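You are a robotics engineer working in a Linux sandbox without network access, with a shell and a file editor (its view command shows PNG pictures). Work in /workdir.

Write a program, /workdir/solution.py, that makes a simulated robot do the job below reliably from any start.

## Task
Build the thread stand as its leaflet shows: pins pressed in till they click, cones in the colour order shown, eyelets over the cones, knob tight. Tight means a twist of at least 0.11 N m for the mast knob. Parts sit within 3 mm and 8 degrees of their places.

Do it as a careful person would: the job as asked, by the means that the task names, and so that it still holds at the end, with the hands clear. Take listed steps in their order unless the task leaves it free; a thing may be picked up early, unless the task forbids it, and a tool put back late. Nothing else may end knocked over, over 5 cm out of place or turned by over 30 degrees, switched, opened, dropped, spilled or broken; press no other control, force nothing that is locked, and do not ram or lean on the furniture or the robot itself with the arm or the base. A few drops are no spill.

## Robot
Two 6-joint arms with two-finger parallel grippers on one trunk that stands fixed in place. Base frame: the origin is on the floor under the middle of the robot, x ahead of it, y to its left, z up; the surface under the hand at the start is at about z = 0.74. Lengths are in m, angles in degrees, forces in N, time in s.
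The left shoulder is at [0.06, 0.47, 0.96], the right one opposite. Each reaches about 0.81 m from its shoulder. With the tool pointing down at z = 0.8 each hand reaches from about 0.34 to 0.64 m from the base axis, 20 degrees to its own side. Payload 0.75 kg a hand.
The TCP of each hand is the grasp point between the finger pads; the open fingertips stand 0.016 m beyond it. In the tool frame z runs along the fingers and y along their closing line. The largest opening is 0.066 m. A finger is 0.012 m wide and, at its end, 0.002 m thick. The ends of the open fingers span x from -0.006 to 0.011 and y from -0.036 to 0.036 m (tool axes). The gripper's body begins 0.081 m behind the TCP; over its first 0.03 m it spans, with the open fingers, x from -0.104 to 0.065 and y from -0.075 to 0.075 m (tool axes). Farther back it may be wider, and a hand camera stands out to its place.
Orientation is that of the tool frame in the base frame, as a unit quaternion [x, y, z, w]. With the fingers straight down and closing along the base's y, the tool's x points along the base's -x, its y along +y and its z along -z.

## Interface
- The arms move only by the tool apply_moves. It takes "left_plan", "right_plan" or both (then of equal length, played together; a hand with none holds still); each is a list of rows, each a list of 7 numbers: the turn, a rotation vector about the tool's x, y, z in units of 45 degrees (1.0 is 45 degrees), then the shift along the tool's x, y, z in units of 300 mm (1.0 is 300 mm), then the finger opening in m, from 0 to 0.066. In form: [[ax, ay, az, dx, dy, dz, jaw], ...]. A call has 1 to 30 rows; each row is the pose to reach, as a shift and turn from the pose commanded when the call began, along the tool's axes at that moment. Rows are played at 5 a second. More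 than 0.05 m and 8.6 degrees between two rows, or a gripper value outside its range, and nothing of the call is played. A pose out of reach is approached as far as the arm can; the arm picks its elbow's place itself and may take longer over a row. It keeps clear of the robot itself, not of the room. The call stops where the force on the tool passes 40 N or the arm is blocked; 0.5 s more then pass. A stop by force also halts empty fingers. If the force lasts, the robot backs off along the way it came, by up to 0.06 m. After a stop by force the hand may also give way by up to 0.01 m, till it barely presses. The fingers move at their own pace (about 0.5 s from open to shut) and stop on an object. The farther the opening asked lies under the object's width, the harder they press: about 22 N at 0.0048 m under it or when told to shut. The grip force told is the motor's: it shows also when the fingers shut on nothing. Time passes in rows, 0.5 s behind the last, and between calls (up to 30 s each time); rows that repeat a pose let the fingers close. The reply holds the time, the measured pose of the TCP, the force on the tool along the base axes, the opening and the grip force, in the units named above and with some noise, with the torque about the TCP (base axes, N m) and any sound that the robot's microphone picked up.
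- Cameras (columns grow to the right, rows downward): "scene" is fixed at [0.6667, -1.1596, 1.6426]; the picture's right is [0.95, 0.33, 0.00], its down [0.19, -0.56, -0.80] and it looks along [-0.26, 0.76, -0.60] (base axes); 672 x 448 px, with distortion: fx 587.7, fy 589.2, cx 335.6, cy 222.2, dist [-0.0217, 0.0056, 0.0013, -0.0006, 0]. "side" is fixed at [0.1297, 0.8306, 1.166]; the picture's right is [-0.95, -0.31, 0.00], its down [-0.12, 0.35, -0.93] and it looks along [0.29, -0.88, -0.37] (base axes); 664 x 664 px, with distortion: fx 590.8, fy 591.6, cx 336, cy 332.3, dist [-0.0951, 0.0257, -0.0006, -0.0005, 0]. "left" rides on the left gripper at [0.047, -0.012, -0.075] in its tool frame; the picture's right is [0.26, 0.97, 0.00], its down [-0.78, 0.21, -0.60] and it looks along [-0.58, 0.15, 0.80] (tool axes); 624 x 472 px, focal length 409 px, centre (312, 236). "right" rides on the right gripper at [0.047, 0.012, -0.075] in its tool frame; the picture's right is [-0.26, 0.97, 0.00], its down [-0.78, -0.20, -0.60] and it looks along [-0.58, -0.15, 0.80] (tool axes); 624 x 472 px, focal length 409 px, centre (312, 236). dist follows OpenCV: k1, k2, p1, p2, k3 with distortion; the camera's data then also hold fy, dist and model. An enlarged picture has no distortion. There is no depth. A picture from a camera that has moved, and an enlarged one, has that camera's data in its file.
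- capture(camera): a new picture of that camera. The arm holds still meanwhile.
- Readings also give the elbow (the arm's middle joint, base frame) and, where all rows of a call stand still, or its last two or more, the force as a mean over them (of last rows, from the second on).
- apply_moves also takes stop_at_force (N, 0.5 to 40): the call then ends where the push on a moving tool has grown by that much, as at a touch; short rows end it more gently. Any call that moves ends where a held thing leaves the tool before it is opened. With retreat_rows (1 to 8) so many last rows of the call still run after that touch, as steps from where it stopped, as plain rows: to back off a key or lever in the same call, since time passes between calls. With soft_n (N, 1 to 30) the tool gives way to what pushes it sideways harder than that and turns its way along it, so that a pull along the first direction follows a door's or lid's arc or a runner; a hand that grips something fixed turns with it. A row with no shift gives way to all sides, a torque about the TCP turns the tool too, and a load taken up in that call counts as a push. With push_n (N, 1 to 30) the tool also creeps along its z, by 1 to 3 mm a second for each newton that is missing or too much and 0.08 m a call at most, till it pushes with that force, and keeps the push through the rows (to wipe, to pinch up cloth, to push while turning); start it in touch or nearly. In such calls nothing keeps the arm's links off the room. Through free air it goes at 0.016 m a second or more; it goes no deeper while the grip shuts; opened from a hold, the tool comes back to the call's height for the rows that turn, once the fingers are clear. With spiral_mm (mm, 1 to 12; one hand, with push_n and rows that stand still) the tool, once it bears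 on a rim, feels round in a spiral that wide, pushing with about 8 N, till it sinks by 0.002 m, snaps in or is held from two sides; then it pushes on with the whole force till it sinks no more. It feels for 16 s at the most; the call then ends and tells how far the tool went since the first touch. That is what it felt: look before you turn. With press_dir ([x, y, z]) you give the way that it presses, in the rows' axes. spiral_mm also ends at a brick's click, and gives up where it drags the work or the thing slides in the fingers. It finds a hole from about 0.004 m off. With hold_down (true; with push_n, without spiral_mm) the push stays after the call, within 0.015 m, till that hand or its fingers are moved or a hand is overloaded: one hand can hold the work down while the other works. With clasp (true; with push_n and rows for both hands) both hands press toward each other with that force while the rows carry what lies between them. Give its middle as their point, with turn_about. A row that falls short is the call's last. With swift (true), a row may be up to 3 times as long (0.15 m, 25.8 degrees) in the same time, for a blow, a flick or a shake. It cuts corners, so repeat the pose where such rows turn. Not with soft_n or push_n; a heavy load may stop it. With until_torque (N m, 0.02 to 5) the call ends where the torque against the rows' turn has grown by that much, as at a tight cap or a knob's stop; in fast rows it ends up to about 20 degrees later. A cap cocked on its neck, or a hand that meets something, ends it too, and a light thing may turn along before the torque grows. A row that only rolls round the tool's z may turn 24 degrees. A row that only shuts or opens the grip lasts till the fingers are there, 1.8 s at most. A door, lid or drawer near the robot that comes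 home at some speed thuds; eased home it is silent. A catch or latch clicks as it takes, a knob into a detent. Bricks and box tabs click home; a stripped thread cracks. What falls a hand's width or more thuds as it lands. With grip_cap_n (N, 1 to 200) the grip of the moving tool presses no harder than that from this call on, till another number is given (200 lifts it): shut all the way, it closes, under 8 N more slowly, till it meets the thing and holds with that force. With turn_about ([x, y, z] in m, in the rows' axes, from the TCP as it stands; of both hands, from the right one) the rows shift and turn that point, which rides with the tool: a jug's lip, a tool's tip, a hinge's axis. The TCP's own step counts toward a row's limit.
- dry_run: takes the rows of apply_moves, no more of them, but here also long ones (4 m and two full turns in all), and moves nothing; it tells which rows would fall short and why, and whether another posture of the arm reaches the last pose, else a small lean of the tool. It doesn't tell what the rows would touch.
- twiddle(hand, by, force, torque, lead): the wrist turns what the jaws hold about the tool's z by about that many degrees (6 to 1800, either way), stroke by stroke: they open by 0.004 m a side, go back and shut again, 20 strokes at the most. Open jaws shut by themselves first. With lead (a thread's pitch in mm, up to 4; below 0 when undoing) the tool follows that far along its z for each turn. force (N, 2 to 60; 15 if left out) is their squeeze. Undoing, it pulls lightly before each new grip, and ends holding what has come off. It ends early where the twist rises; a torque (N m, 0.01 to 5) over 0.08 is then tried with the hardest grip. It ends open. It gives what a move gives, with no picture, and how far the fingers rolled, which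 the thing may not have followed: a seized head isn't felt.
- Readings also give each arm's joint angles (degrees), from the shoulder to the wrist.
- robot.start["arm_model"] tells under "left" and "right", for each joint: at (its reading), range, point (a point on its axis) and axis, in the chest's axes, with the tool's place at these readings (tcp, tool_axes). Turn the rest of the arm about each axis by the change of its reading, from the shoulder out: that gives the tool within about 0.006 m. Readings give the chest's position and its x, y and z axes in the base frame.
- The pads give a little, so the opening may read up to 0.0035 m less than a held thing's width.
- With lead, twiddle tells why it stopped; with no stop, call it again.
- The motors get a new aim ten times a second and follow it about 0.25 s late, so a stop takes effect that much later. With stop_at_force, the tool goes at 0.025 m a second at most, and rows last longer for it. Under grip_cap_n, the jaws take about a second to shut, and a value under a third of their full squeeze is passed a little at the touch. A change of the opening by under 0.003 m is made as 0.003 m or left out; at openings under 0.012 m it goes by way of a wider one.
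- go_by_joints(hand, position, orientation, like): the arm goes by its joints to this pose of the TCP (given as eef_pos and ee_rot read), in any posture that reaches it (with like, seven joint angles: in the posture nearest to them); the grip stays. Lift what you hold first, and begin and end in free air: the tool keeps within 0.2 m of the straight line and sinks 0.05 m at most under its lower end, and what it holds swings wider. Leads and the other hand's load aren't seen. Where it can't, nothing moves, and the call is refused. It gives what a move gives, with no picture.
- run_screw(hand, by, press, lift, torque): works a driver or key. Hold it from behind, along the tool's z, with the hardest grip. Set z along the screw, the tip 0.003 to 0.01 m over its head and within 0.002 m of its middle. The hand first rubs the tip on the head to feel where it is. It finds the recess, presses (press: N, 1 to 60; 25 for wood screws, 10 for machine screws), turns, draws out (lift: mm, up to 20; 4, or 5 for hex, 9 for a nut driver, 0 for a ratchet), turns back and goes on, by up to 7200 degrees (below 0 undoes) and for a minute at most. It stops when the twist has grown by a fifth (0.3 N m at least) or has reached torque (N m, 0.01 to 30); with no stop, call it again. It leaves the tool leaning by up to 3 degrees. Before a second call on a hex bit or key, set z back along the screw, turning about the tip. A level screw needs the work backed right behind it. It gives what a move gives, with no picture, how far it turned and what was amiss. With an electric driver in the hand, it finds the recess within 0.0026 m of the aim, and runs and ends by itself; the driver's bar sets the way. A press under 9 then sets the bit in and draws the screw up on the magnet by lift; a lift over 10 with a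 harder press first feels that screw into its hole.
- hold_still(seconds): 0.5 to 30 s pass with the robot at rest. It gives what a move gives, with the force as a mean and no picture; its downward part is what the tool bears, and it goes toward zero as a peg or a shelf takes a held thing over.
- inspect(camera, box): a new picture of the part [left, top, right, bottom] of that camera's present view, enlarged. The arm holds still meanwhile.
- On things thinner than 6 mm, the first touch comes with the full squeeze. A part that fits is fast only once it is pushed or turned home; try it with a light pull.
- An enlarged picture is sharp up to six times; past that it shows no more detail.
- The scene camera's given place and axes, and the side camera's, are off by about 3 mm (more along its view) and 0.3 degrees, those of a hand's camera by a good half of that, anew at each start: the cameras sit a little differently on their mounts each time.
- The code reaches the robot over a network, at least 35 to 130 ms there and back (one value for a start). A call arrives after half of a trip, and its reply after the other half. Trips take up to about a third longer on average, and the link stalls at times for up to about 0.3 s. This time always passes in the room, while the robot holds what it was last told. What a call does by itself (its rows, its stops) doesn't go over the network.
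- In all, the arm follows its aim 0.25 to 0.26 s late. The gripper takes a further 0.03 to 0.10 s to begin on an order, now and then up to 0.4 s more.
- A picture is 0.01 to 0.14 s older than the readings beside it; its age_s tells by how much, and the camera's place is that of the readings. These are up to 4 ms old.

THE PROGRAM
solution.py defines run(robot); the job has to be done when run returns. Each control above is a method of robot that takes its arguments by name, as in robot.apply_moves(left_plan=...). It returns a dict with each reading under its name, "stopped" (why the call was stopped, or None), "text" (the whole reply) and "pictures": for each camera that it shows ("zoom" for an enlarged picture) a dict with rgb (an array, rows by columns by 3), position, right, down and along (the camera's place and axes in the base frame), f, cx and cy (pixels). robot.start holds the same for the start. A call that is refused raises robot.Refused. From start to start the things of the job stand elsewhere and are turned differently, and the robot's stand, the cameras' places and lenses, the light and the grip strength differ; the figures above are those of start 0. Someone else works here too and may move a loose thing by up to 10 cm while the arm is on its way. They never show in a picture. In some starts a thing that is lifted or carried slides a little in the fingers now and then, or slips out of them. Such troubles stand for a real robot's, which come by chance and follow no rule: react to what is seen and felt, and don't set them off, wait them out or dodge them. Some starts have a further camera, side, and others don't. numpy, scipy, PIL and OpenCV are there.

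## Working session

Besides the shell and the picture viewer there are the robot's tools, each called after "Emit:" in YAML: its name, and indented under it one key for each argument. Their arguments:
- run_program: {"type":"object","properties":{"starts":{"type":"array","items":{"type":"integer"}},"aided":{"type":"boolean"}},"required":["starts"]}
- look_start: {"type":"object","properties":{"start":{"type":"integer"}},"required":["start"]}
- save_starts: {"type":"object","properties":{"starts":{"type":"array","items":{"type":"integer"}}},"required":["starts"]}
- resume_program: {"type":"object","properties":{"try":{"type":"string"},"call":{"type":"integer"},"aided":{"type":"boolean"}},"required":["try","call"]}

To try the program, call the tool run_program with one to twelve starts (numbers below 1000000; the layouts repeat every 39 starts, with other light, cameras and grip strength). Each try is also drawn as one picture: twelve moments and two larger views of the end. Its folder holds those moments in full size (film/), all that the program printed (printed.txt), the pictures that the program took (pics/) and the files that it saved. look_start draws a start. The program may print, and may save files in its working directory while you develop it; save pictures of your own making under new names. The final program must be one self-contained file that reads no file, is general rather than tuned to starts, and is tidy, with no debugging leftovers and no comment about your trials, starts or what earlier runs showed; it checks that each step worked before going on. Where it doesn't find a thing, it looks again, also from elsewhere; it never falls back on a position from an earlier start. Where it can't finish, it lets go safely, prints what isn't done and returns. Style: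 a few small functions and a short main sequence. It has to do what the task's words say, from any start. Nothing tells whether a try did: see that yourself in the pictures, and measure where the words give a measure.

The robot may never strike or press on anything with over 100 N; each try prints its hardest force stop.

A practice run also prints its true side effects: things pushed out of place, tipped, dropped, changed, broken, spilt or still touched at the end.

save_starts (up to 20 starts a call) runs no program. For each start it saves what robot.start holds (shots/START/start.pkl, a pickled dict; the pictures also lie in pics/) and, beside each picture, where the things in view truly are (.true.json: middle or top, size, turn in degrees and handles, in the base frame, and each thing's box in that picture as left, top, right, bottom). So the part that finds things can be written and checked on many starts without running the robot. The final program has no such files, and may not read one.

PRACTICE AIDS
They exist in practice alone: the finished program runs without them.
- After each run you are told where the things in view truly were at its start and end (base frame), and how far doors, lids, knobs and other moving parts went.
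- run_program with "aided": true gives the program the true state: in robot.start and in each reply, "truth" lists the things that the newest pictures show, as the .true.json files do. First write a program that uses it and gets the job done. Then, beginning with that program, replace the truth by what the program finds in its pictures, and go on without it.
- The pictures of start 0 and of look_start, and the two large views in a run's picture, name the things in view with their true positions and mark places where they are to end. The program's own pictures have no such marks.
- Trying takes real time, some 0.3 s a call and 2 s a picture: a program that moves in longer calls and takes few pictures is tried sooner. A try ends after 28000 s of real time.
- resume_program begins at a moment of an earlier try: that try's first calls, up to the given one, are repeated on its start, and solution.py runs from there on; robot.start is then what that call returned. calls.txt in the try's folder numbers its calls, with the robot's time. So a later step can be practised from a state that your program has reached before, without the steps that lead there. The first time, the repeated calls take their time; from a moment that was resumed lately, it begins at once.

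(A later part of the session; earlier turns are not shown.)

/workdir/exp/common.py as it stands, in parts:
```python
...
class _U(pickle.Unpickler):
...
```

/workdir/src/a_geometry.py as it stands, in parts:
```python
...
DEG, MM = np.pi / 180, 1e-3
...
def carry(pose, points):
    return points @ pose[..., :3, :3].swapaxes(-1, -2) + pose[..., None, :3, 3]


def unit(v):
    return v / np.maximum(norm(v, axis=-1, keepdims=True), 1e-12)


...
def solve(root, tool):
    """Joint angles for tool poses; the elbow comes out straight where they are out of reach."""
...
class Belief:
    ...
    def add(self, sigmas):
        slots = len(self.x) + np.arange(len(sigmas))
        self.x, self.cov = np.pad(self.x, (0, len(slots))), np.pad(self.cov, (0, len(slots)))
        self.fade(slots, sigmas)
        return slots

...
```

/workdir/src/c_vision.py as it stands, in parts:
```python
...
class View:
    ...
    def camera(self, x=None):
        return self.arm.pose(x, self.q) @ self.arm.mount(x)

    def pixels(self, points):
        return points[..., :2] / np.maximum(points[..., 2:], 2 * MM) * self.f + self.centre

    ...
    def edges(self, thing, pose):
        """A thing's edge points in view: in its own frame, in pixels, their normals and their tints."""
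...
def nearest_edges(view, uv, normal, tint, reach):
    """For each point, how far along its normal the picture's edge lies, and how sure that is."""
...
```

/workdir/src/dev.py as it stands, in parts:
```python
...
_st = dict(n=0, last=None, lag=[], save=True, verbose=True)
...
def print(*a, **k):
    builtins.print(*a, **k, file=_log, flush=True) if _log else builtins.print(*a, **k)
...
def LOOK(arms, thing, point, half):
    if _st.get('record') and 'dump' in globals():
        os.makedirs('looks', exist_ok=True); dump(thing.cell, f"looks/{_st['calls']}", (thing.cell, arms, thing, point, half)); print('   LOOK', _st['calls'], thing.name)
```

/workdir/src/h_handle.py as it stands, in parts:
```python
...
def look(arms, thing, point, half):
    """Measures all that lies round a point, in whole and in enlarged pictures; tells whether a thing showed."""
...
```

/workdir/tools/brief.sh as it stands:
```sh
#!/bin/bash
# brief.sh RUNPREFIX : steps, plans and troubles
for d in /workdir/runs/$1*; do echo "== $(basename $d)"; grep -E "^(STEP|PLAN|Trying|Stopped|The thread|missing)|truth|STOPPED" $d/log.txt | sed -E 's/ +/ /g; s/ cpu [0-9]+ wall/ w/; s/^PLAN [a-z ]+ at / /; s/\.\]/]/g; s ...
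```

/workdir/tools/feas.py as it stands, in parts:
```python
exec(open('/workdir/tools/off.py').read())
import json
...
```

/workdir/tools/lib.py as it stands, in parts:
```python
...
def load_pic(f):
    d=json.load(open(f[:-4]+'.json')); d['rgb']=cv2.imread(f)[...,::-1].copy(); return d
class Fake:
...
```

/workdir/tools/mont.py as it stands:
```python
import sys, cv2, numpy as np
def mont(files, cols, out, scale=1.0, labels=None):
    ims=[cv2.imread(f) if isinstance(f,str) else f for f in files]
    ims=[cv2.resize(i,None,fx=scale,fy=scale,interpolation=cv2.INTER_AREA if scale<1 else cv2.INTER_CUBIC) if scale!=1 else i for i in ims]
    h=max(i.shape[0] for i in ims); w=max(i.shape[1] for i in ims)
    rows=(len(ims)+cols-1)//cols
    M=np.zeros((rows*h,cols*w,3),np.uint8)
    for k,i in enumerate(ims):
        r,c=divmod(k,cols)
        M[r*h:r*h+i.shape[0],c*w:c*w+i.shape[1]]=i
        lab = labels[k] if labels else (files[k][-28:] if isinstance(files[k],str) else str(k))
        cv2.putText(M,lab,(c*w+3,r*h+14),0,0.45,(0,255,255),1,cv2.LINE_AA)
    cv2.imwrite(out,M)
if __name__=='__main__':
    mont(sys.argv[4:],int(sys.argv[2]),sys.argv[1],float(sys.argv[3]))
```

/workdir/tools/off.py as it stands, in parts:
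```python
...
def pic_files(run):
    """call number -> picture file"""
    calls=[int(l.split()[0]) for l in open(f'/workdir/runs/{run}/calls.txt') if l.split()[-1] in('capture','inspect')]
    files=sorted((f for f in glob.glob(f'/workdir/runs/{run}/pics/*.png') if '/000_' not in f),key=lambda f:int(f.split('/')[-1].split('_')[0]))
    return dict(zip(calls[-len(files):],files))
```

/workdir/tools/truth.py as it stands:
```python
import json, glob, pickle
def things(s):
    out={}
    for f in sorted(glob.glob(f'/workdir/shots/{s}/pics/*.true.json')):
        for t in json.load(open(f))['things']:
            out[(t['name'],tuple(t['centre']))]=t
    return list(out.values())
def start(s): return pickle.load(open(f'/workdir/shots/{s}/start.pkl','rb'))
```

Emit:
resume_program:
  try: "runs/037_start0"
  call: 208
  aided: true

```text
start 0: the program ran to its end; ended at 813 s after 268 calls; force stops 0; side effects: none; picture: runs/042_start0/film.png
truly, at the start (base frame, m): felt pad middle [0.307, -0.322, 0.744], turned 17.0 degrees; cone holder middle [0.382, -0.517, 0.759], turned -79.0 degrees; overlock cone middle [0.473, 0.192, 0.795], turned 179.0 degrees; felt pad middle [0.616, -0.39, 0.744], turned -58.0 degrees; cone holder middle [0.39, -0.372, 0.759], turned 148.0 degrees; overlock cone middle [0.349, 0.36, 0.795], turned -179.0 degrees; felt pad middle [0.29, -0.522, 0.744], turned 129.0 degrees; cone holder middle [0.199, -0.508, 0.759], turned -165.0 degrees; overlock cone middle [0.459, 0.321, 0.795], turned 19.0 degrees; felt pad middle [0.214, -0.357, 0.744], turned 101.0 degrees; cone holder middle [0.299, -0.236, 0.759], turned 6.0 degrees; overlock cone middle [0.553, 0.283, 0.795], turned -136.0 degrees; mast middle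 [0.485, -0.49, 0.856], turned -90.0 degrees; guide bar middle [0.227, 0.245, 0.746], turned -91.0 degrees; wound bobbin middle [0.265, -0.055, 0.745], turned -123.0 degrees; spool pin middle [0.485, -0.29, 0.795], turned -90.0 degrees
truly, at the end (base frame, m): felt pad middle [0.392, -0.022, 0.766], turned -68.0 degrees; cone holder middle [0.392, 0.064, 0.789], turned -121.0 degrees; overlock cone middle [0.473, 0.192, 0.795], turned 179.0 degrees; felt pad middle [0.392, -0.108, 0.766], turned -25.0 degrees; cone holder middle [0.392, -0.022, 0.789], turned -61.0 degrees; overlock cone middle [0.349, 0.36, 0.795], turned -179.0 degrees; felt pad middle [0.392, 0.064, 0.766], turned -52.0 degrees; cone holder middle [0.392, -0.194, 0.789], turned 165.0 degrees; overlock cone middle [0.459, 0.321, 0.795], turned 19.0 degrees; felt pad middle [0.392, -0.194, 0.766], turned 64.0 degrees; cone holder middle [0.392, -0.108, 0.789], turned -97.0 degrees; overlock cone middle [0.553, 0.283, 0.795], turned -136.0 degrees; mast middle [0.484, -0.49, 0.856], turned -89.0 degrees; guide bar middle [0.227, 0.245, 0.746], turned -91.0 degrees; wound bobbin middle [0.265, -0.055, 0.745], turned -123.0 degrees; spool pin middle [0.392, 0.064, 0.795], turned 37.0 degrees
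```

```bash
cd /workdir; tools/brief.sh 042 | grep -v truth; grep -E "^STEP|where|lower|gripped|settle" runs/042_start0/log.txt | sed -E 's/ M \[[^]]*\]//; s/ +/ /g; s/ sd \[[^]]*\]//; s/ p \[[^]]*\]//; s/\[ /[/g; s/ \]/]/g; s/felt pad/pad/' | cut -c1-110 | head -70
```

```text
== 042_start0

STEP 5 felt pad w 0 [ 311 -317 740] right 0.3 tilt 12 goal;
STEP 6 felt pad w 83 [ 621 -381 740] right 0.2 tilt 12 goal;
STEP 7 felt pad w 152 [ 297 -518 740] right 0.6 tilt 24 goal;
STEP 8 felt pad w 247 [ 219 -354 740] right 0.9 tilt 24 goal;
STEP 9 cone holder w 338 [ 395 -367 740] right 0.2 tilt 12 goal;
STEP 10 cone holder w 465 [ 302 -232 740] right 0.2 tilt 12 goal;
STEP 11 cone holder w 565 [ 389 -511 740] right 0.4 tilt 24 goal;
   Trying again: no free way for the right arm.
STEP 12 cone holder w 724 [ 206 -506 740] right 3.3 tilt -32 goal;
STEP 5 pad cpu 0 wall 0
343.8 r settle err [-2.2 -0.7 -0.6] [0. 0.1 0.5] F [0.8 -0.9 2.] gap 0.0659 0.1 
345.5 r settle err [1.3 -0.5 0.3] [-0.2 -0. -0.4] F [1.1 0.2 1.2] gap 0.0659 0.0 
346.9 r lower 1.0 err [0.9 -0.1 1.] [-0.1 0. -0.5] F [1.4 -0.8 2.7] gap 0.0659 0.1 
348.5 r gripped F [0.34 -0.2 2.77] gap 0.0551 4.4 
 where pad [1.3 1.1 101.1] lean [-0.1 -0.7] yaw 56.2 own [-0.7 0.2 -0.4 -0.4 0. -0.]
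366.0 r settle err [1.5 -1.1 -1.6] [-0.2 0.2 -0.3] F [-2.5 -3.6 0.8] gap 0.0497 4.0 
367.8 r settle err [1. -0.3 0.5] [-0. -0. 0.2] F [-1.1 -2. 1.1] gap 0.0497 4.1 
369.8 r settle err [-0.2 0.3 0.] [0.3 -0.4 -0.3] F [-1.7 -2.9 0.5] gap 0.0497 3.4 
371.0 r lower 2.5 err [-0.3 0.2 2.5] [-0.1 -0. 0.3] F [-4.6 -4.4 3.6] gap 0.0497 3.4 
371.9 r lower 0.3 err [0. 1. 0.3] [0.1 0. 0.2] F [0.2 -0.2 0.4] gap 0.0497 3.5 
 where pad [-0.4 -0.2 77.] lean [-0.4 -1.] yaw 57.3 own [0.1 -0.1 -0.2 -0.8 -1. -1.]
375.9 r lower 28.9 err [1.9 2.8 28.9] [0.8 -0.6 0.3] F [-4.7 -6. 4.6] gap 0.0497 4.2 
377.3 r lower 26.7 err [2.3 3.6 26.7] [0.9 -0.8 0.2] F [0.6 -1.1 8.2] gap 0.0504 5.3 
378.8 r lower 17.3 err [0.8 1.2 17.3] [0.4 -0.1 -0.1] F [1.5 0. 2.8] gap 0.05 4.9 
380.2 r lower 9.7 err [1.7 1. 9.7] [0.2 -0.2 -0.1] F [0. -0.9 1.8] gap 0.0497 3.6 
381.4 r lower 5.8 err [1.8 2.2 5.8] [0.4 -0.4 0.] F [0.9 -0.6 6.4] gap 0.0497 3.5 
382.5 r lower 1.4 err [1. 1.2 1.4] [0. -0.1 0.2] F [-0.3 -1.2 2.9] gap 0.05 4.4 
 where pad [0. -0.5 0.2] lean [-0.2 -0.2] yaw 0.0 own [0. -0.5 0.2 0.2 -0.2 0.]
STEP 6 pad cpu 11 wall 83
404.4 r settle err [-0.6 -0.1 -1.4] [0.3 0.3 -0.3] F [-3.9 -0.2 1.8] gap 0.0637 0.0 
405.7 r lower 0.5 err [0.6 -0.7 0.5] [0.1 -0.1 -0.] F [-1. 0. 2.4] gap 0.0637 0.0 
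407.1 r gripped F [-0.95 -0.32 2.7] gap 0.0536 3.9 
 where pad [-1.8 -0.3 100.3] lean [0.1 -0.4] yaw 44.3 own [0.2 -0.2 -0.7 -1.2 0.2 -3.7]
423.5 r settle err [-0.3 0.1 -0.1] [0.1 -0.3 -0.1] F [1.3 0. 1.4] gap 0.05 3.0 
424.8 r lower -1.3 err [-1.2 -0.1 -1.3] [-0.3 0.2 0.5] F [-0.6 -0.3 1.5] gap 0.05 2.3 
 where pad [-0.9 -0.3 75.5] lean [-0.1 0.] yaw 38.6 own [0.1 0.1 -0.6 -0.7 -0.1 -2.]
427.7 r lower 20.8 err [1.1 0.5 20.8] [0.2 -0.3 0.4] F [0.7 0.9 4.5] gap 0.0493 5.2 
428.9 r lower 10.7 err [1. 0.3 10.7] [0.2 -0.2 0.3] F [1.1 0.2 4.3] gap 0.049 4.4 
430.2 r lower 2.0 err [0.7 0.2 2.] [0.2 -0.2 0.5] F [0.5 -0.1 5.8] gap 0.049 4.4 
431.0 r lower 0.5 err [0.4 0.2 0.5] [0.1 -0.1 0.4] F [0.2 -1. 2.5] gap 0.049 5.0 
 where pad [-0.6 -0.2 0.4] lean [0.8 0.] yaw -0.1 own [-0.6 -0.2 0.4 -0. 0.8 -0.1]
STEP 7 pad cpu 20 wall 152
453.0 r settle err [0.3 -0.3 1.2] [-0.2 -0.2 -0.1] F [0.7 -0.6 2.7] gap 0.0641 0.0 
454.5 r lower 1.8 err [2. -0.3 1.8] [-0.1 -0.4 -0.3] F [-2.9 0.1 2.6] gap 0.0641 0.0 
455.3 r lower -0.9 err [0.1 0.3 -0.9] [0.1 0.2 0.4] F [0.8 0.1 1.8] gap 0.0641 0.2 
456.8 r gripped F [0.32 -0.27 1.93] gap 0.0526 2.1 
 where pad [0.1 7. 104.5] lean [-0.5 -1.2] yaw 56.8 own [-5.1 0.3 -0.4 -0.5 -0.7 -0.2]
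476.7 r settle err [0.2 0.8 1.9] [0.4 -0.3 0.2] F [1. 0.2 1.3] gap 0.0479 3.6 
478.2 r lower 0.2 err [-0.2 0.1 0.2] [-0.1 0.1 -0.3] F [-2.9 -4.5 2.7] gap 0.0486 5.1 
 where pad [-2.6 -2.5 77.7] lean [1. 3.5] yaw 55.7 own [-2.4 1. -2. 0.5 2.5 -0.8]
484.0 r lower 21.8 err [-0.8 -0.5 21.8] [-0.5 0.1 0.4] F [2.9 5.9 -2.] gap 0.0479 4.0 
485.4 r lower 11.2 err [0.3 0.4 11.2] [0.2 0. -0.3] F [1.8 1.9 3.4] gap 0.0486 5.0 
486.7 r lower -1.7 err [-1.5 -0.9 -1.7] [-0.3 0.2 -0.] F [-2.8 -3.3 2.] gap 0.0482 4.1 
 where pad [0.3 -0. -0.2] lean [-0.1 -0.2] yaw 0.1 own [0.3 -0. -0.2 0.2 -0.1 0.1]
STEP 8 pad cpu 29 wall 247
509.4 r settle err [-3. -1.1 0.9] [-0.2 0.2 -0.1] F [1.9 0.2 2.4] gap 0.0641 0.0 
511.0 r settle err [-0.6 -0.2 -0.8] [0.1 0.2 0.1] F [0.1 0.5 2.1] gap 0.0641 0.0 
512.5 r lower 0.5 err [2.9 0.9 0.5] [0.1 -0.3 0.1] F [-2.8 -1.5 1.7] gap 0.0641 0.0 
513.9 r gripped F [-2.61 -1.52 2.16] gap 0.0522 4.0 
 where pad [-7.9 10.3 100.7] lean [0.5 -0.5] yaw 136.0 own [-10.8 -1.1 4.6 0.3 -1. 0.]
529.8 r settle err [1.1 0.9 -0.] [0.1 -0.2 0.2] F [-0.4 0. 2.5] gap 0.0482 3.5 
531.6 r settle err [0.4 0.1 0.9] [-0. -0.1 -0.2] F [0.8 -0.1 2.] gap 0.0482 3.1 
532.9 r lower 0.6 err [-0.4 0.4 0.6] [0.1 -0. -0.2] F [1.1 0.7 1.7] gap 0.0482 3.2 
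 where pad [-0.8 -0.3 77.2] lean [0.3 -0.] yaw 136.3 own [-9.9 -0.2 4.7 -0.2 -1.1 -0.3]
536.0 r lower 21.9 err [-0.2 0.3 21.9] [0.2 0.1 -0.1] F [1.2 1. 2.8] gap 0.0479 4.9 
537.2 r lower 10.8 err [0.5 0.5 10.8] [0.1 0.1 -0.1] F [1.4 -0.1 3.6] gap 0.0479 5.3 
538.5 r lower 1.2 err [0.1 0.3 1.2] [0.1 0.1 -0.2] F [1.1 0.2 4.9] gap 0.0479 4.8 
 where pad [0. 0. 0.1] lean [-0.6 0.2] yaw 0.1 own [0. 0. 0.1 -0.2 -0.6 0.1]
STEP 9 cone holder cpu 36 wall 338
563.6 r settle err [-1.3 -1.3 -0.7] [-0.3 0.2 -0.3] F [0.7 -0.2 1.7] gap 0.0554 0.1 
565.3 r settle err [0. -0.3 0.1] [0. 0.1 0.3] F [1.2 0.6 1.8] gap 0.0554 0.0 
566.6 r lower 0.3 err [-0.3 0.9 0.3] [0.1 0.2 0.3] F [0.5 -0.1 2.] gap 0.0554 0.0 
568.5 r gripped F [0.89 -0.34 3.14] gap 0.04 13.3 
 where cone holder [0.1 3.7 95.] lean [-0. -0.4] yaw 55.8 own [-2.3 0.2 -0. 0. 0. 0.3]
586.2 r settle err [0.1 2. 1.6] [0.2 -0.3 -0.] F [1.1 0.6 1.7] gap 0.04 13.2 
588.2 r settle err [-0.6 -0.2 -0.6] [0.2 0.2 -0.] F [1.1 1. 2.3] gap 0.04 13.1 
589.4 r lower 8.2 err [0.9 2.2 8.2] [0.8 -0.3 -0.] F [1. 0. 9.1] gap 0.04 12.5 
590.7 r lower 8.1 err [1.2 2.3 8.1] [0.9 -0.4 -0.1] F [2.9 1.4 9.9] gap 0.04 13.0 
592.0 r lower 7.8 err [1.1 1.7 7.8] [0.6 -0.3 -0.] F [-1.2 -2.3 9.4] gap 0.04 13.2 
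```

```bash
cd /workdir && grep -E "^STEP|where|lower|gripped|settle|MISHAP|Trying|watch" runs/042_start0/log.txt | sed -E 's/ M \[[^]]*\]//; s/ +/ /g; s/ p \[[^]]*\]//; s/\[ /[/g; s/ \]/]/g; s/cone holder/h/; s/ gap .*//; s/^[0-9.]+ //' | cut -c1-110 | awk '/STEP 9/{on=1} on' | head -90
```

```text
STEP 9 h cpu 36 wall 338
r settle err [-1.3 -1.3 -0.7] [-0.3 0.2 -0.3] F [0.7 -0.2 1.7]
r settle err [0. -0.3 0.1] [0. 0.1 0.3] F [1.2 0.6 1.8]
r lower 0.3 err [-0.3 0.9 0.3] [0.1 0.2 0.3] F [0.5 -0.1 2.]
r gripped F [0.89 -0.34 3.14]
 watch left merit 2.31 az 104 el 9 dist 0.22
 where h [0.1 3.7 95.] lean [-0. -0.4] yaw 55.8 sd [0.15 0.17 0.15] own [-2.3 0.2 -0. 0. 0. 0.3]
r settle err [0.1 2. 1.6] [0.2 -0.3 -0.] F [1.1 0.6 1.7]
r settle err [-0.6 -0.2 -0.6] [0.2 0.2 -0.] F [1.1 1. 2.3]
r lower 8.2 err [0.9 2.2 8.2] [0.8 -0.3 -0.] F [1. 0. 9.1]
r lower 8.1 err [1.2 2.3 8.1] [0.9 -0.4 -0.1] F [2.9 1.4 9.9]
r lower 7.8 err [1.1 1.7 7.8] [0.6 -0.3 -0.] F [-1.2 -2.3 9.4]
r lower -2.6 err [-0.9 -1.3 -2.6] [-0.4 0.3 0.] F [-0.4 0. 4.2]
 where h [-1.1 -1.3 66.9] lean [-4.5 -8.1] yaw 56.4 sd [0.13 0.16 0.15] own [-1.1 -0.1 -0.8 -0.7 -9.7 0.1]
r lower 26.1 err [0.4 -0.8 26.1] [0. -0. 0.1] F [-2.9 -3.9 0.4]
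r lower 14.2 err [0.3 -0.8 14.2] [-0.1 0. 0.1] F [1.2 0.1 1.9]
r lower 2.3 err [-0.3 -1.2 2.3] [-0. 0. 0.2] F [0.3 1. 2.1]
r lower 0.5 err [-0.4 -0.6 0.5] [-0.1 0.1 0.2] F [-4.9 -5.5 0.2]
 where h [-0.6 -0.4 0.5] lean [-0.3 -0.6] yaw -0.4 sd [0.13 0.15 0.16] own [-0.6 -0.4 0.5 0.6 -0.3 -0.4]
STEP 10 h cpu 47 wall 465
r settle err [1.3 -0.4 -0.3] [0.3 -0.2 -0.2] F [1.4 -0.2 2.6]
r lower 0.4 err [0.1 0.3 0.4] [-0.3 0.2 0.1] F [-3. -2.3 1.]
r gripped F [-1.74 -1.85 1.61]
 watch left merit 2.19 az 93 el 12 dist 0.24
 where h [1.4 1.9 92.8] lean [0.1 0.3] yaw 48.3 sd [0.14 0.16 0.16] own [-1.5 0.6 -0.1 -0.1 0.3 -0.1]
r settle err [0.7 1.2 -0.6] [0.2 -0.4 0.] F [1.6 0.3 2.3]
r settle err [0. 0.3 -0.1] [-0.2 -0.1 0.1] F [1.6 -0.7 1.5]
r lower 1.2 err [-0.1 0.6 1.2] [-0. -0. 0.3] F [0.3 1.3 1.4]
 where h [-1. -1.3 69.8] lean [0.1 0.1] yaw 48.0 sd [0.13 0.15 0.15] own [0.1 0.3 -0.3 -0. 0.4 0.2]
r lower 27.8 err [-0.7 0.5 27.8] [-0.1 0.3 0.4] F [-0.5 0.8 1.8]
r lower 16.0 err [-1.4 0.2 16.] [-0.1 0.5 0.3] F [-0.3 0.2 1.4]
r lower 4.5 err [-0.1 -0.2 4.5] [-0.1 0.1 0.1] F [1.3 0.4 1.8]
r lower 1.1 err [-0.1 -0.5 1.1] [-0.1 0.1 -0.1] F [0.6 0.4 1.5]
 where h [0.3 0.6 -0.3] lean [-0.4 -0.6] yaw -0.6 sd [0.14 0.15 0.15] own [0.3 0.6 -0.3 0.6 -0.4 -0.6]
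STEP 11 h cpu 57 wall 565
r settle err [-2.8 -1.4 -0.9] [-0. 0. -0.2] F [0.1 -0.3 2.8]
r settle err [0.5 -0.2 0.6] [-0.1 -0.1 -0.2] F [0.4 -1.1 2.1]
r lower 1.3 err [0.7 -0.1 1.3] [0.2 0.4 0.1] F [-3. 1.6 1.9]
r gripped F [-2.46 0.79 1.65]
Trying again: no free way for the right arm.
r MISHAP h F [0. 0.4 -3.3]
 watch left merit 2.61 az 122 el 11 dist 0.18
 where h [-2. 0.3 93.7] lean [-0.5 -0.3] yaw 56.6 sd [0.14 0.17 0.15] own [0.2 -0.6 -1. 0.3 -0.2 0.]
r settle err [2.6 -1.6 1.] [0.3 -0.2 -0.5] F [0.2 -0.9 1.]
r settle err [-0.9 1.2 0.6] [0.1 -0. -0.1] F [2. 0.2 1.7]
r settle err [0.2 -0.1 -0.6] [-0.1 0.2 0.2] F [0.3 0.9 1.8]
r lower 0.2 err [0.7 -0.5 0.2] [-0.1 -0.1 0.1] F [0.8 0.6 1.8]
 where h [-0.6 -1.1 68.9] lean [0.2 0.4] yaw 56.2 sd [0.14 0.16 0.14] own [1.2 0.2 -0.7 0.2 0.1 0.1]
r lower 27.5 err [-0.2 0.3 27.5] [-0.4 0.3 0.2] F [0. 0. 2.5]
r lower 15.2 err [0.8 -0.7 15.2] [-0.5 -0. -0.1] F [0.6 1.1 2.2]
r lower 2.7 err [-0.1 0.5 2.7] [-0.4 0.2 0.1] F [1.1 0.2 1.7]
r lower 1.2 err [0.8 0.1 1.2] [-0.2 -0.1 -0.1] F [4.9 9. -1.8]
 where h [0. 0. 0.2] lean [0.6 -0.6] yaw -0.8 sd [0.14 0.16 0.15] own [0. 0. 0.2 0.6 0.6 -0.8]
STEP 12 h cpu 87 wall 724
r settle err [1.4 -2.1 -0.2] [-0.1 -0. -0.1] F [-2.9 0.2 2.5]
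r settle err [-0.5 -0. -0.4] [-0.1 0.1 -0.] F [-2.6 -0.1 2.6]
r lower 0.1 err [0.5 0.1 0.1] [-0.1 -0.1 0.] F [-1.6 -0.4 3.6]
r gripped F [-1.41 0.21 1.55]
 watch left merit 2.09 az 146 el 17 dist 0.22
 where h [-3.5 3.3 94.4] lean [2.5 -2.7] yaw -31.4 sd [0.2 0.18 0.18] own [1.9 0.6 -2. -0.7 3.7 -1.]
r settle err [-1.2 0.2 0.6] [-0. -0.2 0.1] F [1.6 0.9 2.2]
r settle err [0.3 -0.5 0.3] [0.1 0.1 -0.2] F [0.8 0.3 1.5]
r lower -0.4 err [-0.5 -0. -0.4] [-0.2 0.2 -0.1] F [0.3 0. 1.8]
 where h [0.2 -0.6 69.6] lean [-2.5 1.1] yaw -31.7 sd [0.16 0.16 0.16] own [1.9 0.8 -2.7 -1.1 0.9 -1.7]
r lower 27.7 err [-0.3 0.8 27.7] [0. -0.2 0.3] F [-5.2 -2.7 0.4]
r lower 15.8 err [-0.7 0.6 15.8] [0.1 -0.1 0.1] F [1. 0.4 2.3]
r lower 4.5 err [-0.7 0.2 4.5] [0.2 -0.2 0.2] F [0.9 0.1 1.9]
r lower 0.6 err [-0.1 0.6 0.6] [0.1 0.1 0.1] F [-5.7 -2.2 1.8]
 where h [-0. -0.2 0.4] lean [-0.1 -0.3] yaw -0.5 sd [0.14 0.14 0.15] own [-0. -0.2 0.4 0.3 -0.1 -0.5]
```

```bash
cd /workdir && awk '/^STEP 10/{on=1} /^STEP 11/{on=0} on' runs/042_start0/log.txt | awk '/watch/{on=1} on' | grep -v "not in view" | sed -E 's/ +/ /g; s/\[ /[/g; s/ \]/]/g; s/share //; s/ M \[.*//' | cut -c1-130 | head -64
```

```text
 watch left merit 2.19 az 93 el 12 dist 0.24
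 LOOK 384 cone holder
 fit 452 l base 0.75 n 124 w 0.6 d [0.2 0.1 -0.1] [0. -0. 0.] sd [0.14 0.36 0.17 0.03 0.05 0.04] 
 fit 453 l pin 0.65 n 20 w 1.3 d [-0.2 -0.2 -0.3] [0. -0. 0.] sd [0.13 0.4 0.21 0.06 0.06 0.92] 
 fit 454 l pin 0.62 n 39 w 0.7 d [0.1 0.2 0.2] [-0. 0. -0.] sd [0.11 0.49 0.2 0.06 0.06 0.92] 
 fit 455 l pin 0.79 n 33 w 1.1 d [0.1 -0. 0.] [-0. 0. 0.] sd [0.1 0.83 0.43 0.07 0.06 0.98] 
 fit 456 r base 0.85 n 53 w 1.2 d [-0.3 0.2 0.4] [0. 0. -0.] sd [0.08 0.16 0.24 0.04 0.04 0.03] 
 fit 457 r pin 0.46 n 28 w 1.5 d [0.2 -0.3 -0.2] [-0. -0. -0.] sd [0.18 0.17 0.57 0.06 0.05 0.92] 
 fit 458 r felt pad 0.85 n 13 w 1.5 d [0.1 0.4 -1.3] [-0. 0. 0.] sd [0.27 0.21 0.67 0.14 0.15 1.32] 
 fit 459 r cone holder 0.73 n 51 w 1.0 d [-0.1 0.2 -0.2] [0.1 -0.2 -0.3] sd [0.13 0.32 0.6 0.25 0.19 1.35] 
 fit 460 l base 0.61 n 36 w 0.8 d [0. 0. -0.1] [0. 0. 0.] sd [0.14 0.35 0.17 0.03 0.05 0.04] 
 fit 461 l pin 0.87 n 31 w 0.7 d [0.1 -0.3 -0.1] [0. 0. 0.] sd [0.09 0.4 0.12 0.06 0.05 0.92] 
 fit 462 l pin 0.88 n 25 w 0.4 d [0. -0.1 -0.1] [-0. -0. -0.] sd [0.08 0.81 0.41 0.07 0.05 0.98] 
 fit 463 r base 1.00 n 20 w 0.8 d [0. 0. 0.1] [0. 0. -0.] sd [0.15 0.18 0.25 0.03 0.04 0.03] 
 fit 464 r pin 0.54 n 30 w 1.7 d [-0.1 0.3 -0.1] [0. -0. -0.] sd [0.18 0.13 0.55 0.06 0.05 0.92] 
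 fit 465 r felt pad 0.85 n 13 w 1.6 d [0.2 0.4 -1.5] [-0. 0. 0.] sd [0.23 0.18 0.54 0.14 0.15 1.32] 
 fit 466 r cone holder 0.94 n 30 w 0.5 d [-0.1 -0.1 0.2] [0. -0.1 0.] sd [0.12 0.29 0.57 0.22 0.16 1.35] 
 fit 467 l cone holder 0.72 n 88 w 1.1 d [0.1 -1. 0.6] [0.3 -0.4 -0.] sd [0.49 0.54 0.08 0.33 0.4 1.] 
 fit 468 r cone holder 0.79 n 89 w 3.9 d [0.9 0.7 -1.2] [-0.2 0.6 0.1] sd [0.08 0.09 0.1 0.15 0.12 0.99] 
 fit 469 l cone holder 0.59 n 37 w 0.9 d [0.5 0.4 0.1] [-0.1 -0. 0.] sd [0.5 0.54 0.16 0.15 0.13 0.99] 
 fit 470 r cone holder 0.72 n 90 w 2.0 d [0.6 0. -1.] [0. 0.1 -0.] sd [0.07 0.06 0.08 0.11 0.08 0.99] 
 fit 471 l cone holder 0.71 n 88 w 1.5 d [-1.3 -1.5 -0.3] [0.1 -0.3 -0.] sd [0.47 0.47 0.08 0.2 0.36 1.01] 
 fit 472 r cone holder 0.78 n 89 w 2.1 d [0.4 -0.1 -1.] [-0. 0.3 -0.] sd [0.08 0.07 0.1 0.13 0.12 1.] 
 fit 473 l cone holder 0.62 n 37 w 0.7 d [0.3 0.2 0.1] [-0. -0. 0.] sd [0.52 0.56 0.16 0.13 0.12 1.01] 
 fit 474 r cone holder 0.68 n 90 w 1.5 d [0.5 -0. -0.8] [-0. 0.1 -0.] sd [0.07 0.06 0.08 0.1 0.08 1.] 
 locate cone holder [0.71 0.78 0.62 0.68] own [-1.5 0.6 -0.1 -0.1 0.3 -0.1]
 where cone holder [1.4 1.9 92.8] lean [0.1 0.3] yaw 48.3 sd [0.14 0.16 0.16] own [-1.5 0.6 -0.1 -0.1 0.3 -0.1]
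649.9 r settle p [394.7 -101.2 876.5] err [0.7 1.2 -0.6] [0.2 -0.4 0.] F [1.6 0.3 2.3]
651.8 r settle p [394.1 -102.1 876.9] err [0. 0.3 -0.1] [-0.2 -0.1 0.1] F [1.6 -0.7 1.5]
653.0 r lower 1.2 p [393.9 -101.9 867.3] err [-0.1 0.6 1.2] [-0. -0. 0.3] F [0.3 1.3 1.4]
 LOOK 391 cone holder
 fit 475 l base 0.74 n 123 w 0.5 d [-0. -0.1 -0.1] [0. -0. -0.] sd [0.11 0.3 0.16 0.03 0.04 0.04] 
 fit 476 l pin 0.79 n 20 w 1.1 d [-0.1 0.2 0.4] [0. -0. 0.] sd [0.12 0.34 0.17 0.06 0.05 0.91] 
 fit 477 l pin 0.58 n 19 w 1.4 d [-0.2 -0.1 -0.] [0. -0. 0.] sd [0.11 0.62 0.41 0.05 0.05 0.92] 
 fit 478 l pin 0.94 n 16 w 0.1 d [0. -0. -0.] [0. 0. -0.] sd [0.09 0.82 0.41 0.07 0.05 0.98] 
 fit 479 l felt pad 0.92 n 38 w 1.6 d [-0. -3. -1.5] [0.1 -0.1 -0.] sd [0.13 1.27 0.5 0.26 0.24 1.4] 
 fit 480 r base 0.87 n 50 w 2.1 d [-0.3 -0.1 0.7] [0. -0. 0.] sd [0.06 0.12 0.18 0.04 0.04 0.03] 
 fit 481 r pin 0.51 n 25 w 0.3 d [0. 0.1 -0.1] [0. -0. -0.] sd [0.18 0.14 0.5 0.06 0.04 0.92] 
 fit 482 r felt pad 0.76 n 25 w 1.8 d [0.4 -0. -0.5] [0. 0. -0.] sd [0.18 0.17 0.58 0.14 0.15 1.32] 
 fit 483 r cone holder 0.75 n 24 w 0.4 d [0. -0.1 0.2] [0. 0. -0.1] sd [0.18 0.57 0.85 0.21 0.16 1.35] 
 fit 484 l base 0.53 n 53 w 0.9 d [-0. -0.1 -0.2] [0. -0. -0.] sd [0.12 0.31 0.15 0.03 0.04 0.03] 
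 fit 485 l pin 0.46 n 13 w 1.8 d [-0.2 0.4 0.5] [0. -0. 0.] sd [0.12 0.32 0.13 0.06 0.05 0.91] 
 fit 486 l pin 0.36 n 14 w 0.7 d [-0.1 -0. -0.] [0. -0. 0.] sd [0.09 0.61 0.41 0.05 0.05 0.92] FAIL
 fit 487 r base 0.92 n 26 w 2.3 d [-0.3 -0.2 0.6] [0. -0. -0.] sd [0.07 0.15 0.14 0.03 0.03 0.03] 
 fit 488 r pin 0.50 n 25 w 0.8 d [0.1 -0.1 -0.1] [-0. 0. 0.] sd [0.16 0.13 0.48 0.05 0.04 0.92] 
 fit 489 r felt pad 0.87 n 27 w 1.6 d [-0.2 -0.4 0.8] [0. 0. -0.] sd [0.1 0.08 0.26 0.13 0.14 1.32] 
 fit 490 r felt pad 0.85 n 20 w 1.7 d [0.5 1.1 -1.3] [-0. 0. -0.] sd [0.18 0.45 0.79 0.1 0.09 1.27] 
 fit 491 r cone holder 0.90 n 21 w 0.4 d [0. -0.1 0.1] [0. 0. -0.1] sd [0.16 0.49 0.73 0.21 0.16 1.35] 
 fit 492 l cone holder 0.75 n 88 w 1.9 d [-2.9 -2. -0.3] [-0.4 -0. -0.1] sd [0.45 0.45 0.13 0.33 0.41 1.22] 
 fit 493 r cone holder 0.74 n 89 w 3.1 d [0.4 -0.4 -1.7] [0.3 0.1 -0.1] sd [0.08 0.07 0.11 0.14 0.13 1.21] 
 fit 494 l cone holder 0.72 n 88 w 2.5 d [-1.1 -1. -0.7] [0. -0.1 -0.] sd [0.22 0.22 0.06 0.11 0.11 1.21] 
 fit 495 r cone holder 0.79 n 89 w 2.6 d [0.8 -0.2 -1.5] [0. 0.1 -0.] sd [0.07 0.05 0.08 0.09 0.08 1.21] 
 fit 496 l cone holder 0.76 n 88 w 1.6 d [-1.5 -1.6 -0.3] [-0.1 0. 0.] sd [0.43 0.41 0.12 0.19 0.36 1.22] 
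 fit 497 r cone holder 0.80 n 89 w 2.5 d [0.8 -0.2 -1.5] [0.1 0.1 -0.1] sd [0.08 0.06 0.1 0.12 0.12 1.21] 
 fit 498 l cone holder 0.72 n 88 w 2.5 d [-1.1 -1. -0.7] [0. -0.1 -0.] sd [0.22 0.22 0.06 0.1 0.11 1.21] 
 fit 499 r cone holder 0.75 n 89 w 2.3 d [0.8 -0.2 -1.3] [0. 0.1 -0.1] sd [0.07 0.05 0.08 0.08 0.08 1.2] 
 locate cone holder [0.76 0.8 0.72 0.75] own [0.1 0.3 -0.3 -0. 0.4 0.2]
 where cone holder [-1. -1.3 69.8] lean [0.1 0.1] yaw 48.0 sd [0.13 0.15 0.15] own [0.1 0.3 -0.3 -0. 0.4 0.2]
656.9 r lower 27.8 p [394. -100.6 854.9] err [-0.7 0.5 27.8] [-0.1 0.3 0.4] F [-0.5 0.8 1.8]
658.3 r lower 16.0 p [393.4 -100.9 843.2] err [-1.4 0.2 16.] [-0.1 0.5 0.3] F [-0.3 0.2 1.4]
659.8 r lower 4.5 p [394.7 -101.3 831.7] err [-0.1 -0.2 4.5] [-0.1 0.1 0.1] F [1.3 0.4 1.8]
660.8 r lower 1.1 p [394.7 -101.5 828.3] err [-0.1 -0.5 1.1] [-0.1 0.1 -0.1] F [0.6 0.4 1.5]
 LOOK 401 cone holder
 fit 500 l base 0.72 n 122 w 0.7 d [-0.3 0.2 -0.1] [0. -0. 0.] sd [0.31 0.52 0.19 0.03 0.04 0.13] 
```

```bash
cd /workdir && python tools/mont.py view/a.png 3 0.8 runs/042_start0/fits/{471,473,474,496,498,499}.jpg
```

```text
(no output)
```

View /workdir/view/a.png

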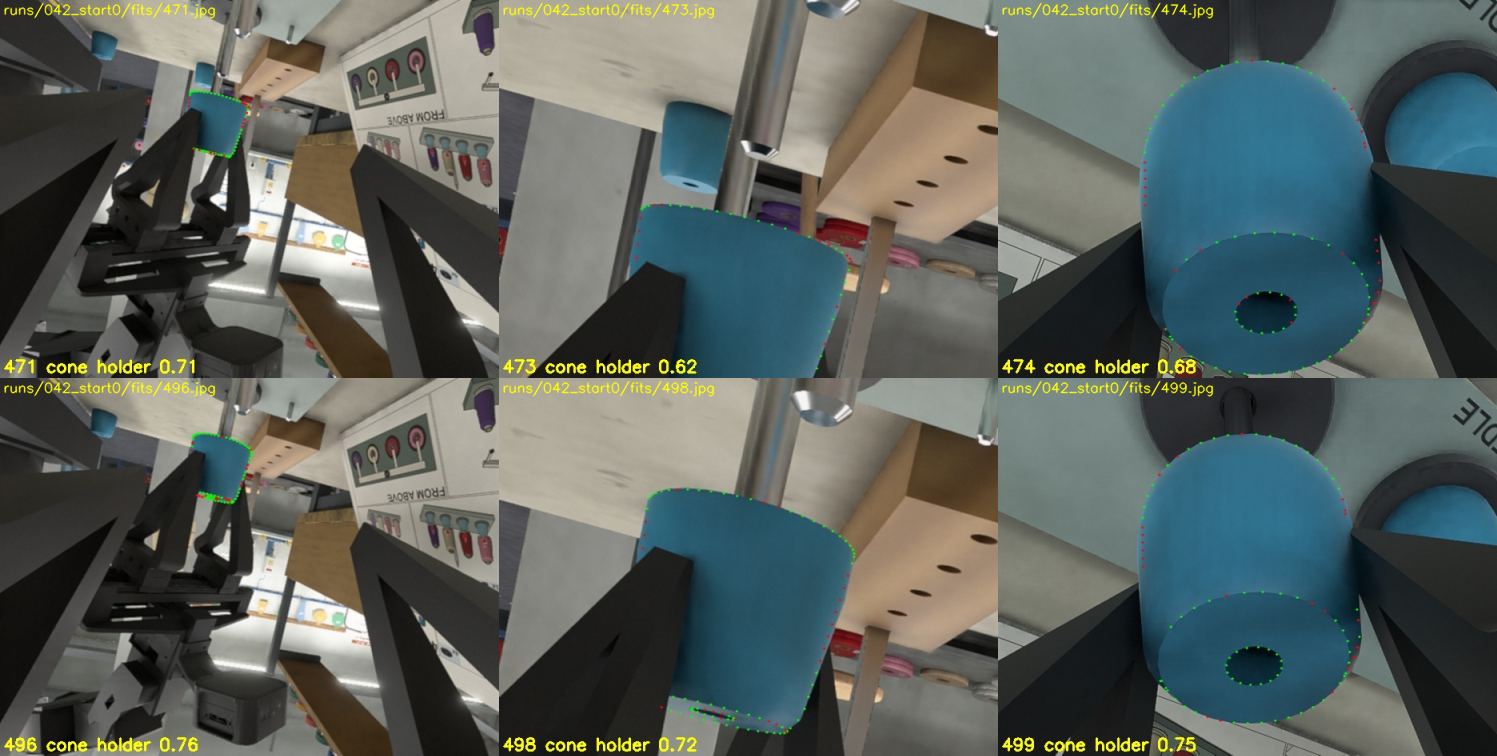

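```bash
cd /workdir && cat tools/lib.py | head -30; python - <<'EOF'
import sys; sys.path.insert(0,'/workdir/tools')
from truth import things
seen={}
for n in range(39):
    for t in things(n): seen.setdefault(t['name'],set()).add(tuple(t['size']))
for k,v in seen.items(): print(k,sorted(v)[:4],len(v))
EOF
ls runs/042_start0/looks | tr '\n' ' '; head -3 runs/042_start0/calls.txt; tail -2 runs/042_start0/calls.txt; ls runs/042_start0/pics | head -8
```

```text
import glob,sys,pickle
for f in sorted(glob.glob('/workdir/src/?_*.py'))+['/workdir/src/dev.py']: exec(compile(open(f).read(),f,'exec'))
sys.path.insert(0,'/workdir/tools'); from mont import mont
import json
def load_pic(f):
    d=json.load(open(f[:-4]+'.json')); d['rgb']=cv2.imread(f)[...,::-1].copy(); return d
class Fake:
    def __init__(s,n): s.start=pickle.load(open(f'/workdir/shots/{n}/start.pkl','rb'))
_st['save']=False
felt pad [(0.058, 0.055, 0.008)] 1
cone holder [(0.042, 0.04, 0.037)] 1
overlock cone [(0.057, 0.057, 0.11)] 1
mast [(0.012, 0.012, 0.224)] 1
guide bar [(0.28, 0.076, 0.012)] 1
wound bobbin [(0.021, 0.021, 0.009)] 1
spool pin [(0.008, 0.008, 0.103)] 1
209 218 227 239 246 254 260 270 277 286 292 301 308 317 324 333 340 349 359 369 376 384 391 401 408 419 427 437 444 453 460 470 1 1.3 s apply_moves
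2 3.5 s apply_moves
3 3.6 s capture
475 809.7 s apply_moves
476 812.6 s apply_moves
241_right.json
241_right.png
242_zoom.json
242_zoom.png
251_left.json
251_left.png
252_right.json
252_right.png
```

```bash
cd /workdir && cat > tools/replay.py <<'EOF'
exec(open('/workdir/tools/off.py').read())
from scipy.optimize import least_squares
class Replay:
    def __init__(s,run,call): s.files=pic_files(run); s.n=call; s.start=Fake(int(run.split('start')[1])).start
    def pic(s,name): s.n+=1; return {'pictures':{name:load_pic(s.files[s.n])}}
    def capture(s,camera): return s.pic(camera)
    def inspect(s,camera,box): return s.pic('zoom')
def load_look(run,call):
    u=_U(open(f'/workdir/runs/{run}/looks/{call}','rb')); u.robot=Replay(run,call); return u.load()
_locate=locate
def replay(run,call):
    """runs a recorded look again; gives cell, thing, views"""
    global locate
    got=[]
    def locate(thing,views): got.extend(views); return _locate(thing,views)
    c,arms,thing,point,half=load_look(run,call); ok=look(arms,thing,point,half); locate=_locate
    return c,thing,got,ok
def looks(run,name): return [int(l.split()[1]) for l in open(f'/workdir/runs/{run}/log.txt') if l.startswith('   LOOK') and name in l]
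def residuals(view,thing,reach=None):
    pose=inv(view.camera())@thing.pose(); place,uv,normal,tint=view.edges(thing,pose)
    scale=norm(carry(pose,place),axis=1)/view.f/MM
    miss,sure=nearest_edges(view,uv,normal,tint,reach or int(max(4,1.5/scale.mean())))
    return place/MM,miss*scale,sure
EOF
cat > /tmp/t.py <<'EOF'
exec(open('/workdir/tools/replay.py').read())
_st.update(verbose=False,locate=False)
run='042_start0'; ims=[]
for call in (384,391,427,460):
    c,t,views,ok=replay(run,call)
    for v in views[2:]:
        P,m,s=residuals(v,t); out=[]
        for lo,hi in ((-1,.1),(.1,6),(6,12),(12,18),(18,24),(24,30),(30,32.9),(32.9,33.1),(33.1,36.9),(36.9,38)):
            k=(P[:,2]>lo)&(P[:,2]<=hi)&(s>.5)&(norm(P[:,:2],axis=1)>8)
            out.append(f'{np.median(m[k]):.2f}' if k.sum()>1 else '  - ')
        print(call,v.arm.side[0],' '.join(out))
    if call==391: ims=[views[2].rgb[...,::-1],views[3].rgb[...,::-1]]
cv2.imwrite('/workdir/view/a.png',np.hstack(ims))
EOF
python /tmp/t.py
```

```text
384 l -0.01 0.20 0.47 0.25 0.04   -    -    -    -    - 
384 r -0.13 0.74 0.84   -    -    -    -  0.22 -0.23 -0.13
391 l 0.04 0.29 0.66 0.53 0.32 0.07   -    -    -  -0.36
391 r -0.22 0.48 0.81   -    -    -    -  -0.64   -  -0.50
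427 l 0.15 0.16 0.58 0.52 0.30 -0.03   -    -  -0.18 -0.16
427 r -0.00 0.60 1.01   -    -    -    -  0.07 0.07 -0.33
460 l 0.10 0.34 0.73 -0.92 -0.28 -0.08 -0.10   -  -0.16 -0.36
460 r 0.14 0.45 0.44 0.41 0.35 0.31 0.25 -0.05   -  -0.61
```

```bash
cd /workdir && cat >> tools/replay.py <<'EOF'
def profile_fit(cases,knots,top,hole_r=0):
    """cases: (thing,views). Linear fit of radial changes at knots (mm), of the top's height and the hole's radius, with a free pose per case."""
    rows,rhs,ws=[],[],[]; n=len(knots)+2
    for i,(t,views) in enumerate(cases):
        for v in views:
            pose=inv(v.camera())@t.pose(); place,uv,normal,tint=v.edges(t,pose)
            if len(uv)<12: continue
            scale=norm(carry(pose,place),axis=1)/v.f/MM; miss,sure=nearest_edges(v,uv,normal,tint,int(max(3,1.3/scale.mean())))
            P=place/MM; rad=unit(place*[1,1,0]); inner=norm(P[:,:2],axis=1)<hole_r
            rate=lambda d:((v.pixels(carry(pose,place+1e-5*d))-uv)*normal).sum(1)*100*scale
            A=np.zeros((len(P),n+6*len(cases)))
            for k in range(len(knots)): A[:,k]=rate(rad)*np.interp(P[:,2],knots,np.eye(len(knots))[k])*~inner
            A[:,n-2]=rate(Z+0*rad)*(P[:,2]>top-.1); A[:,n-1]=rate(rad)*inner
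            for k in range(3): A[:,n+6*i+k]=rate(np.eye(3)[k]+0*rad); A[:,n+6*i+3+k]=rate(np.cross(np.eye(3)[k],P)*DEG)
            rows.append(A); rhs.append(miss*scale); ws.append(sure/np.hypot(.5*scale,.08))
    A,b,w=map(np.concatenate,(rows,rhs,ws)); x=np.zeros(A.shape[1])
    for s in (1,.6,.3,.2,.2):
        W=w/(1+((b-A@x)/s)**2); H=(A*W[:,None]).T@(A*W[:,None])+np.eye(len(x))*.3; x=np.linalg.solve(H,(A*W[:,None]).T@(b*W))
    print('dr',dict(zip(knots,x[:n-2].round(2))),'top',x[n-2].round(2),'hole',x[n-1].round(2),'sd',np.sqrt(np.diag(inv(H)))[:n].round(2),'rms',np.median(abs(b-A@x)).round(3))
    print('poses',x[n:].reshape(-1,6)[:,:3].round(1).tolist())
EOF
cat > /tmp/t.py <<'EOF'
exec(open('/workdir/tools/replay.py').read())
_st.update(verbose=False,locate=False)
run='042_start0'; cases=[]
for call in looks(run,'holder'):
    c,t,views,ok=replay(run,call); cases.append((t,views[len(views)//2:]))
profile_fit(cases,[0,4,8,12,16,22,28,33,37],37,8)
cases=[]
for call in looks(run,'pad'):
    c,t,views,ok=replay(run,call)
    if t.parent not in c.arms: cases.append((t,views[len(views)//2:]))
profile_fit(cases,[0,7.2,8],8,8)
EOF
python /tmp/t.py
```

```text
dr {0: np.float64(-0.16), 4: np.float64(0.64), 8: np.float64(0.86), 12: np.float64(0.72), 16: np.float64(0.55), 22: np.float64(0.36), 28: np.float64(0.1), 33: np.float64(0.01), 37: np.float64(-0.36)} top -0.15 hole 0.04 sd [0.01 0.03 0.03 0.03 0.03 0.02 0.02 0.01 0.01 0.02 0.01] rms 0.067
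poses [[0.4, 0.2, 0.8], [-0.0, 0.1, -0.0], [0.0, 0.1, -0.2], [-0.1, -0.1, 0.0], [-0.0, -0.2, 0.0], [-0.0, 0.0, 0.1], [0.1, -0.0, -0.2], [-0.2, -0.2, 0.0], [-0.7, -0.5, 1.3], [-0.0, -0.1, -0.0], [0.0, -0.0, -0.1], [0.4, -0.2, 0.1], [0.3, 0.6, 1.9], [1.5, 0.3, 0.5], [-0.0, -0.2, -0.2], [0.1, -0.0, -0.1]]
dr {0: np.float64(0.1), 7.2: np.float64(0.28), 8: np.float64(0.08)} top 0.36 hole 0.01 sd [0.04 0.03 0.08 0.06 0.02] rms 0.069
poses [[0.1, 0.2, -0.7], [0.0, -0.0, -0.4], [0.1, -0.2, -0.7], [0.2, 0.1, -0.8], [0.0, -0.0, -0.2], [-0.1, 0.0, -0.4], [0.2, 0.1, -0.5], [-0.3, 0.3, -0.7]]
```

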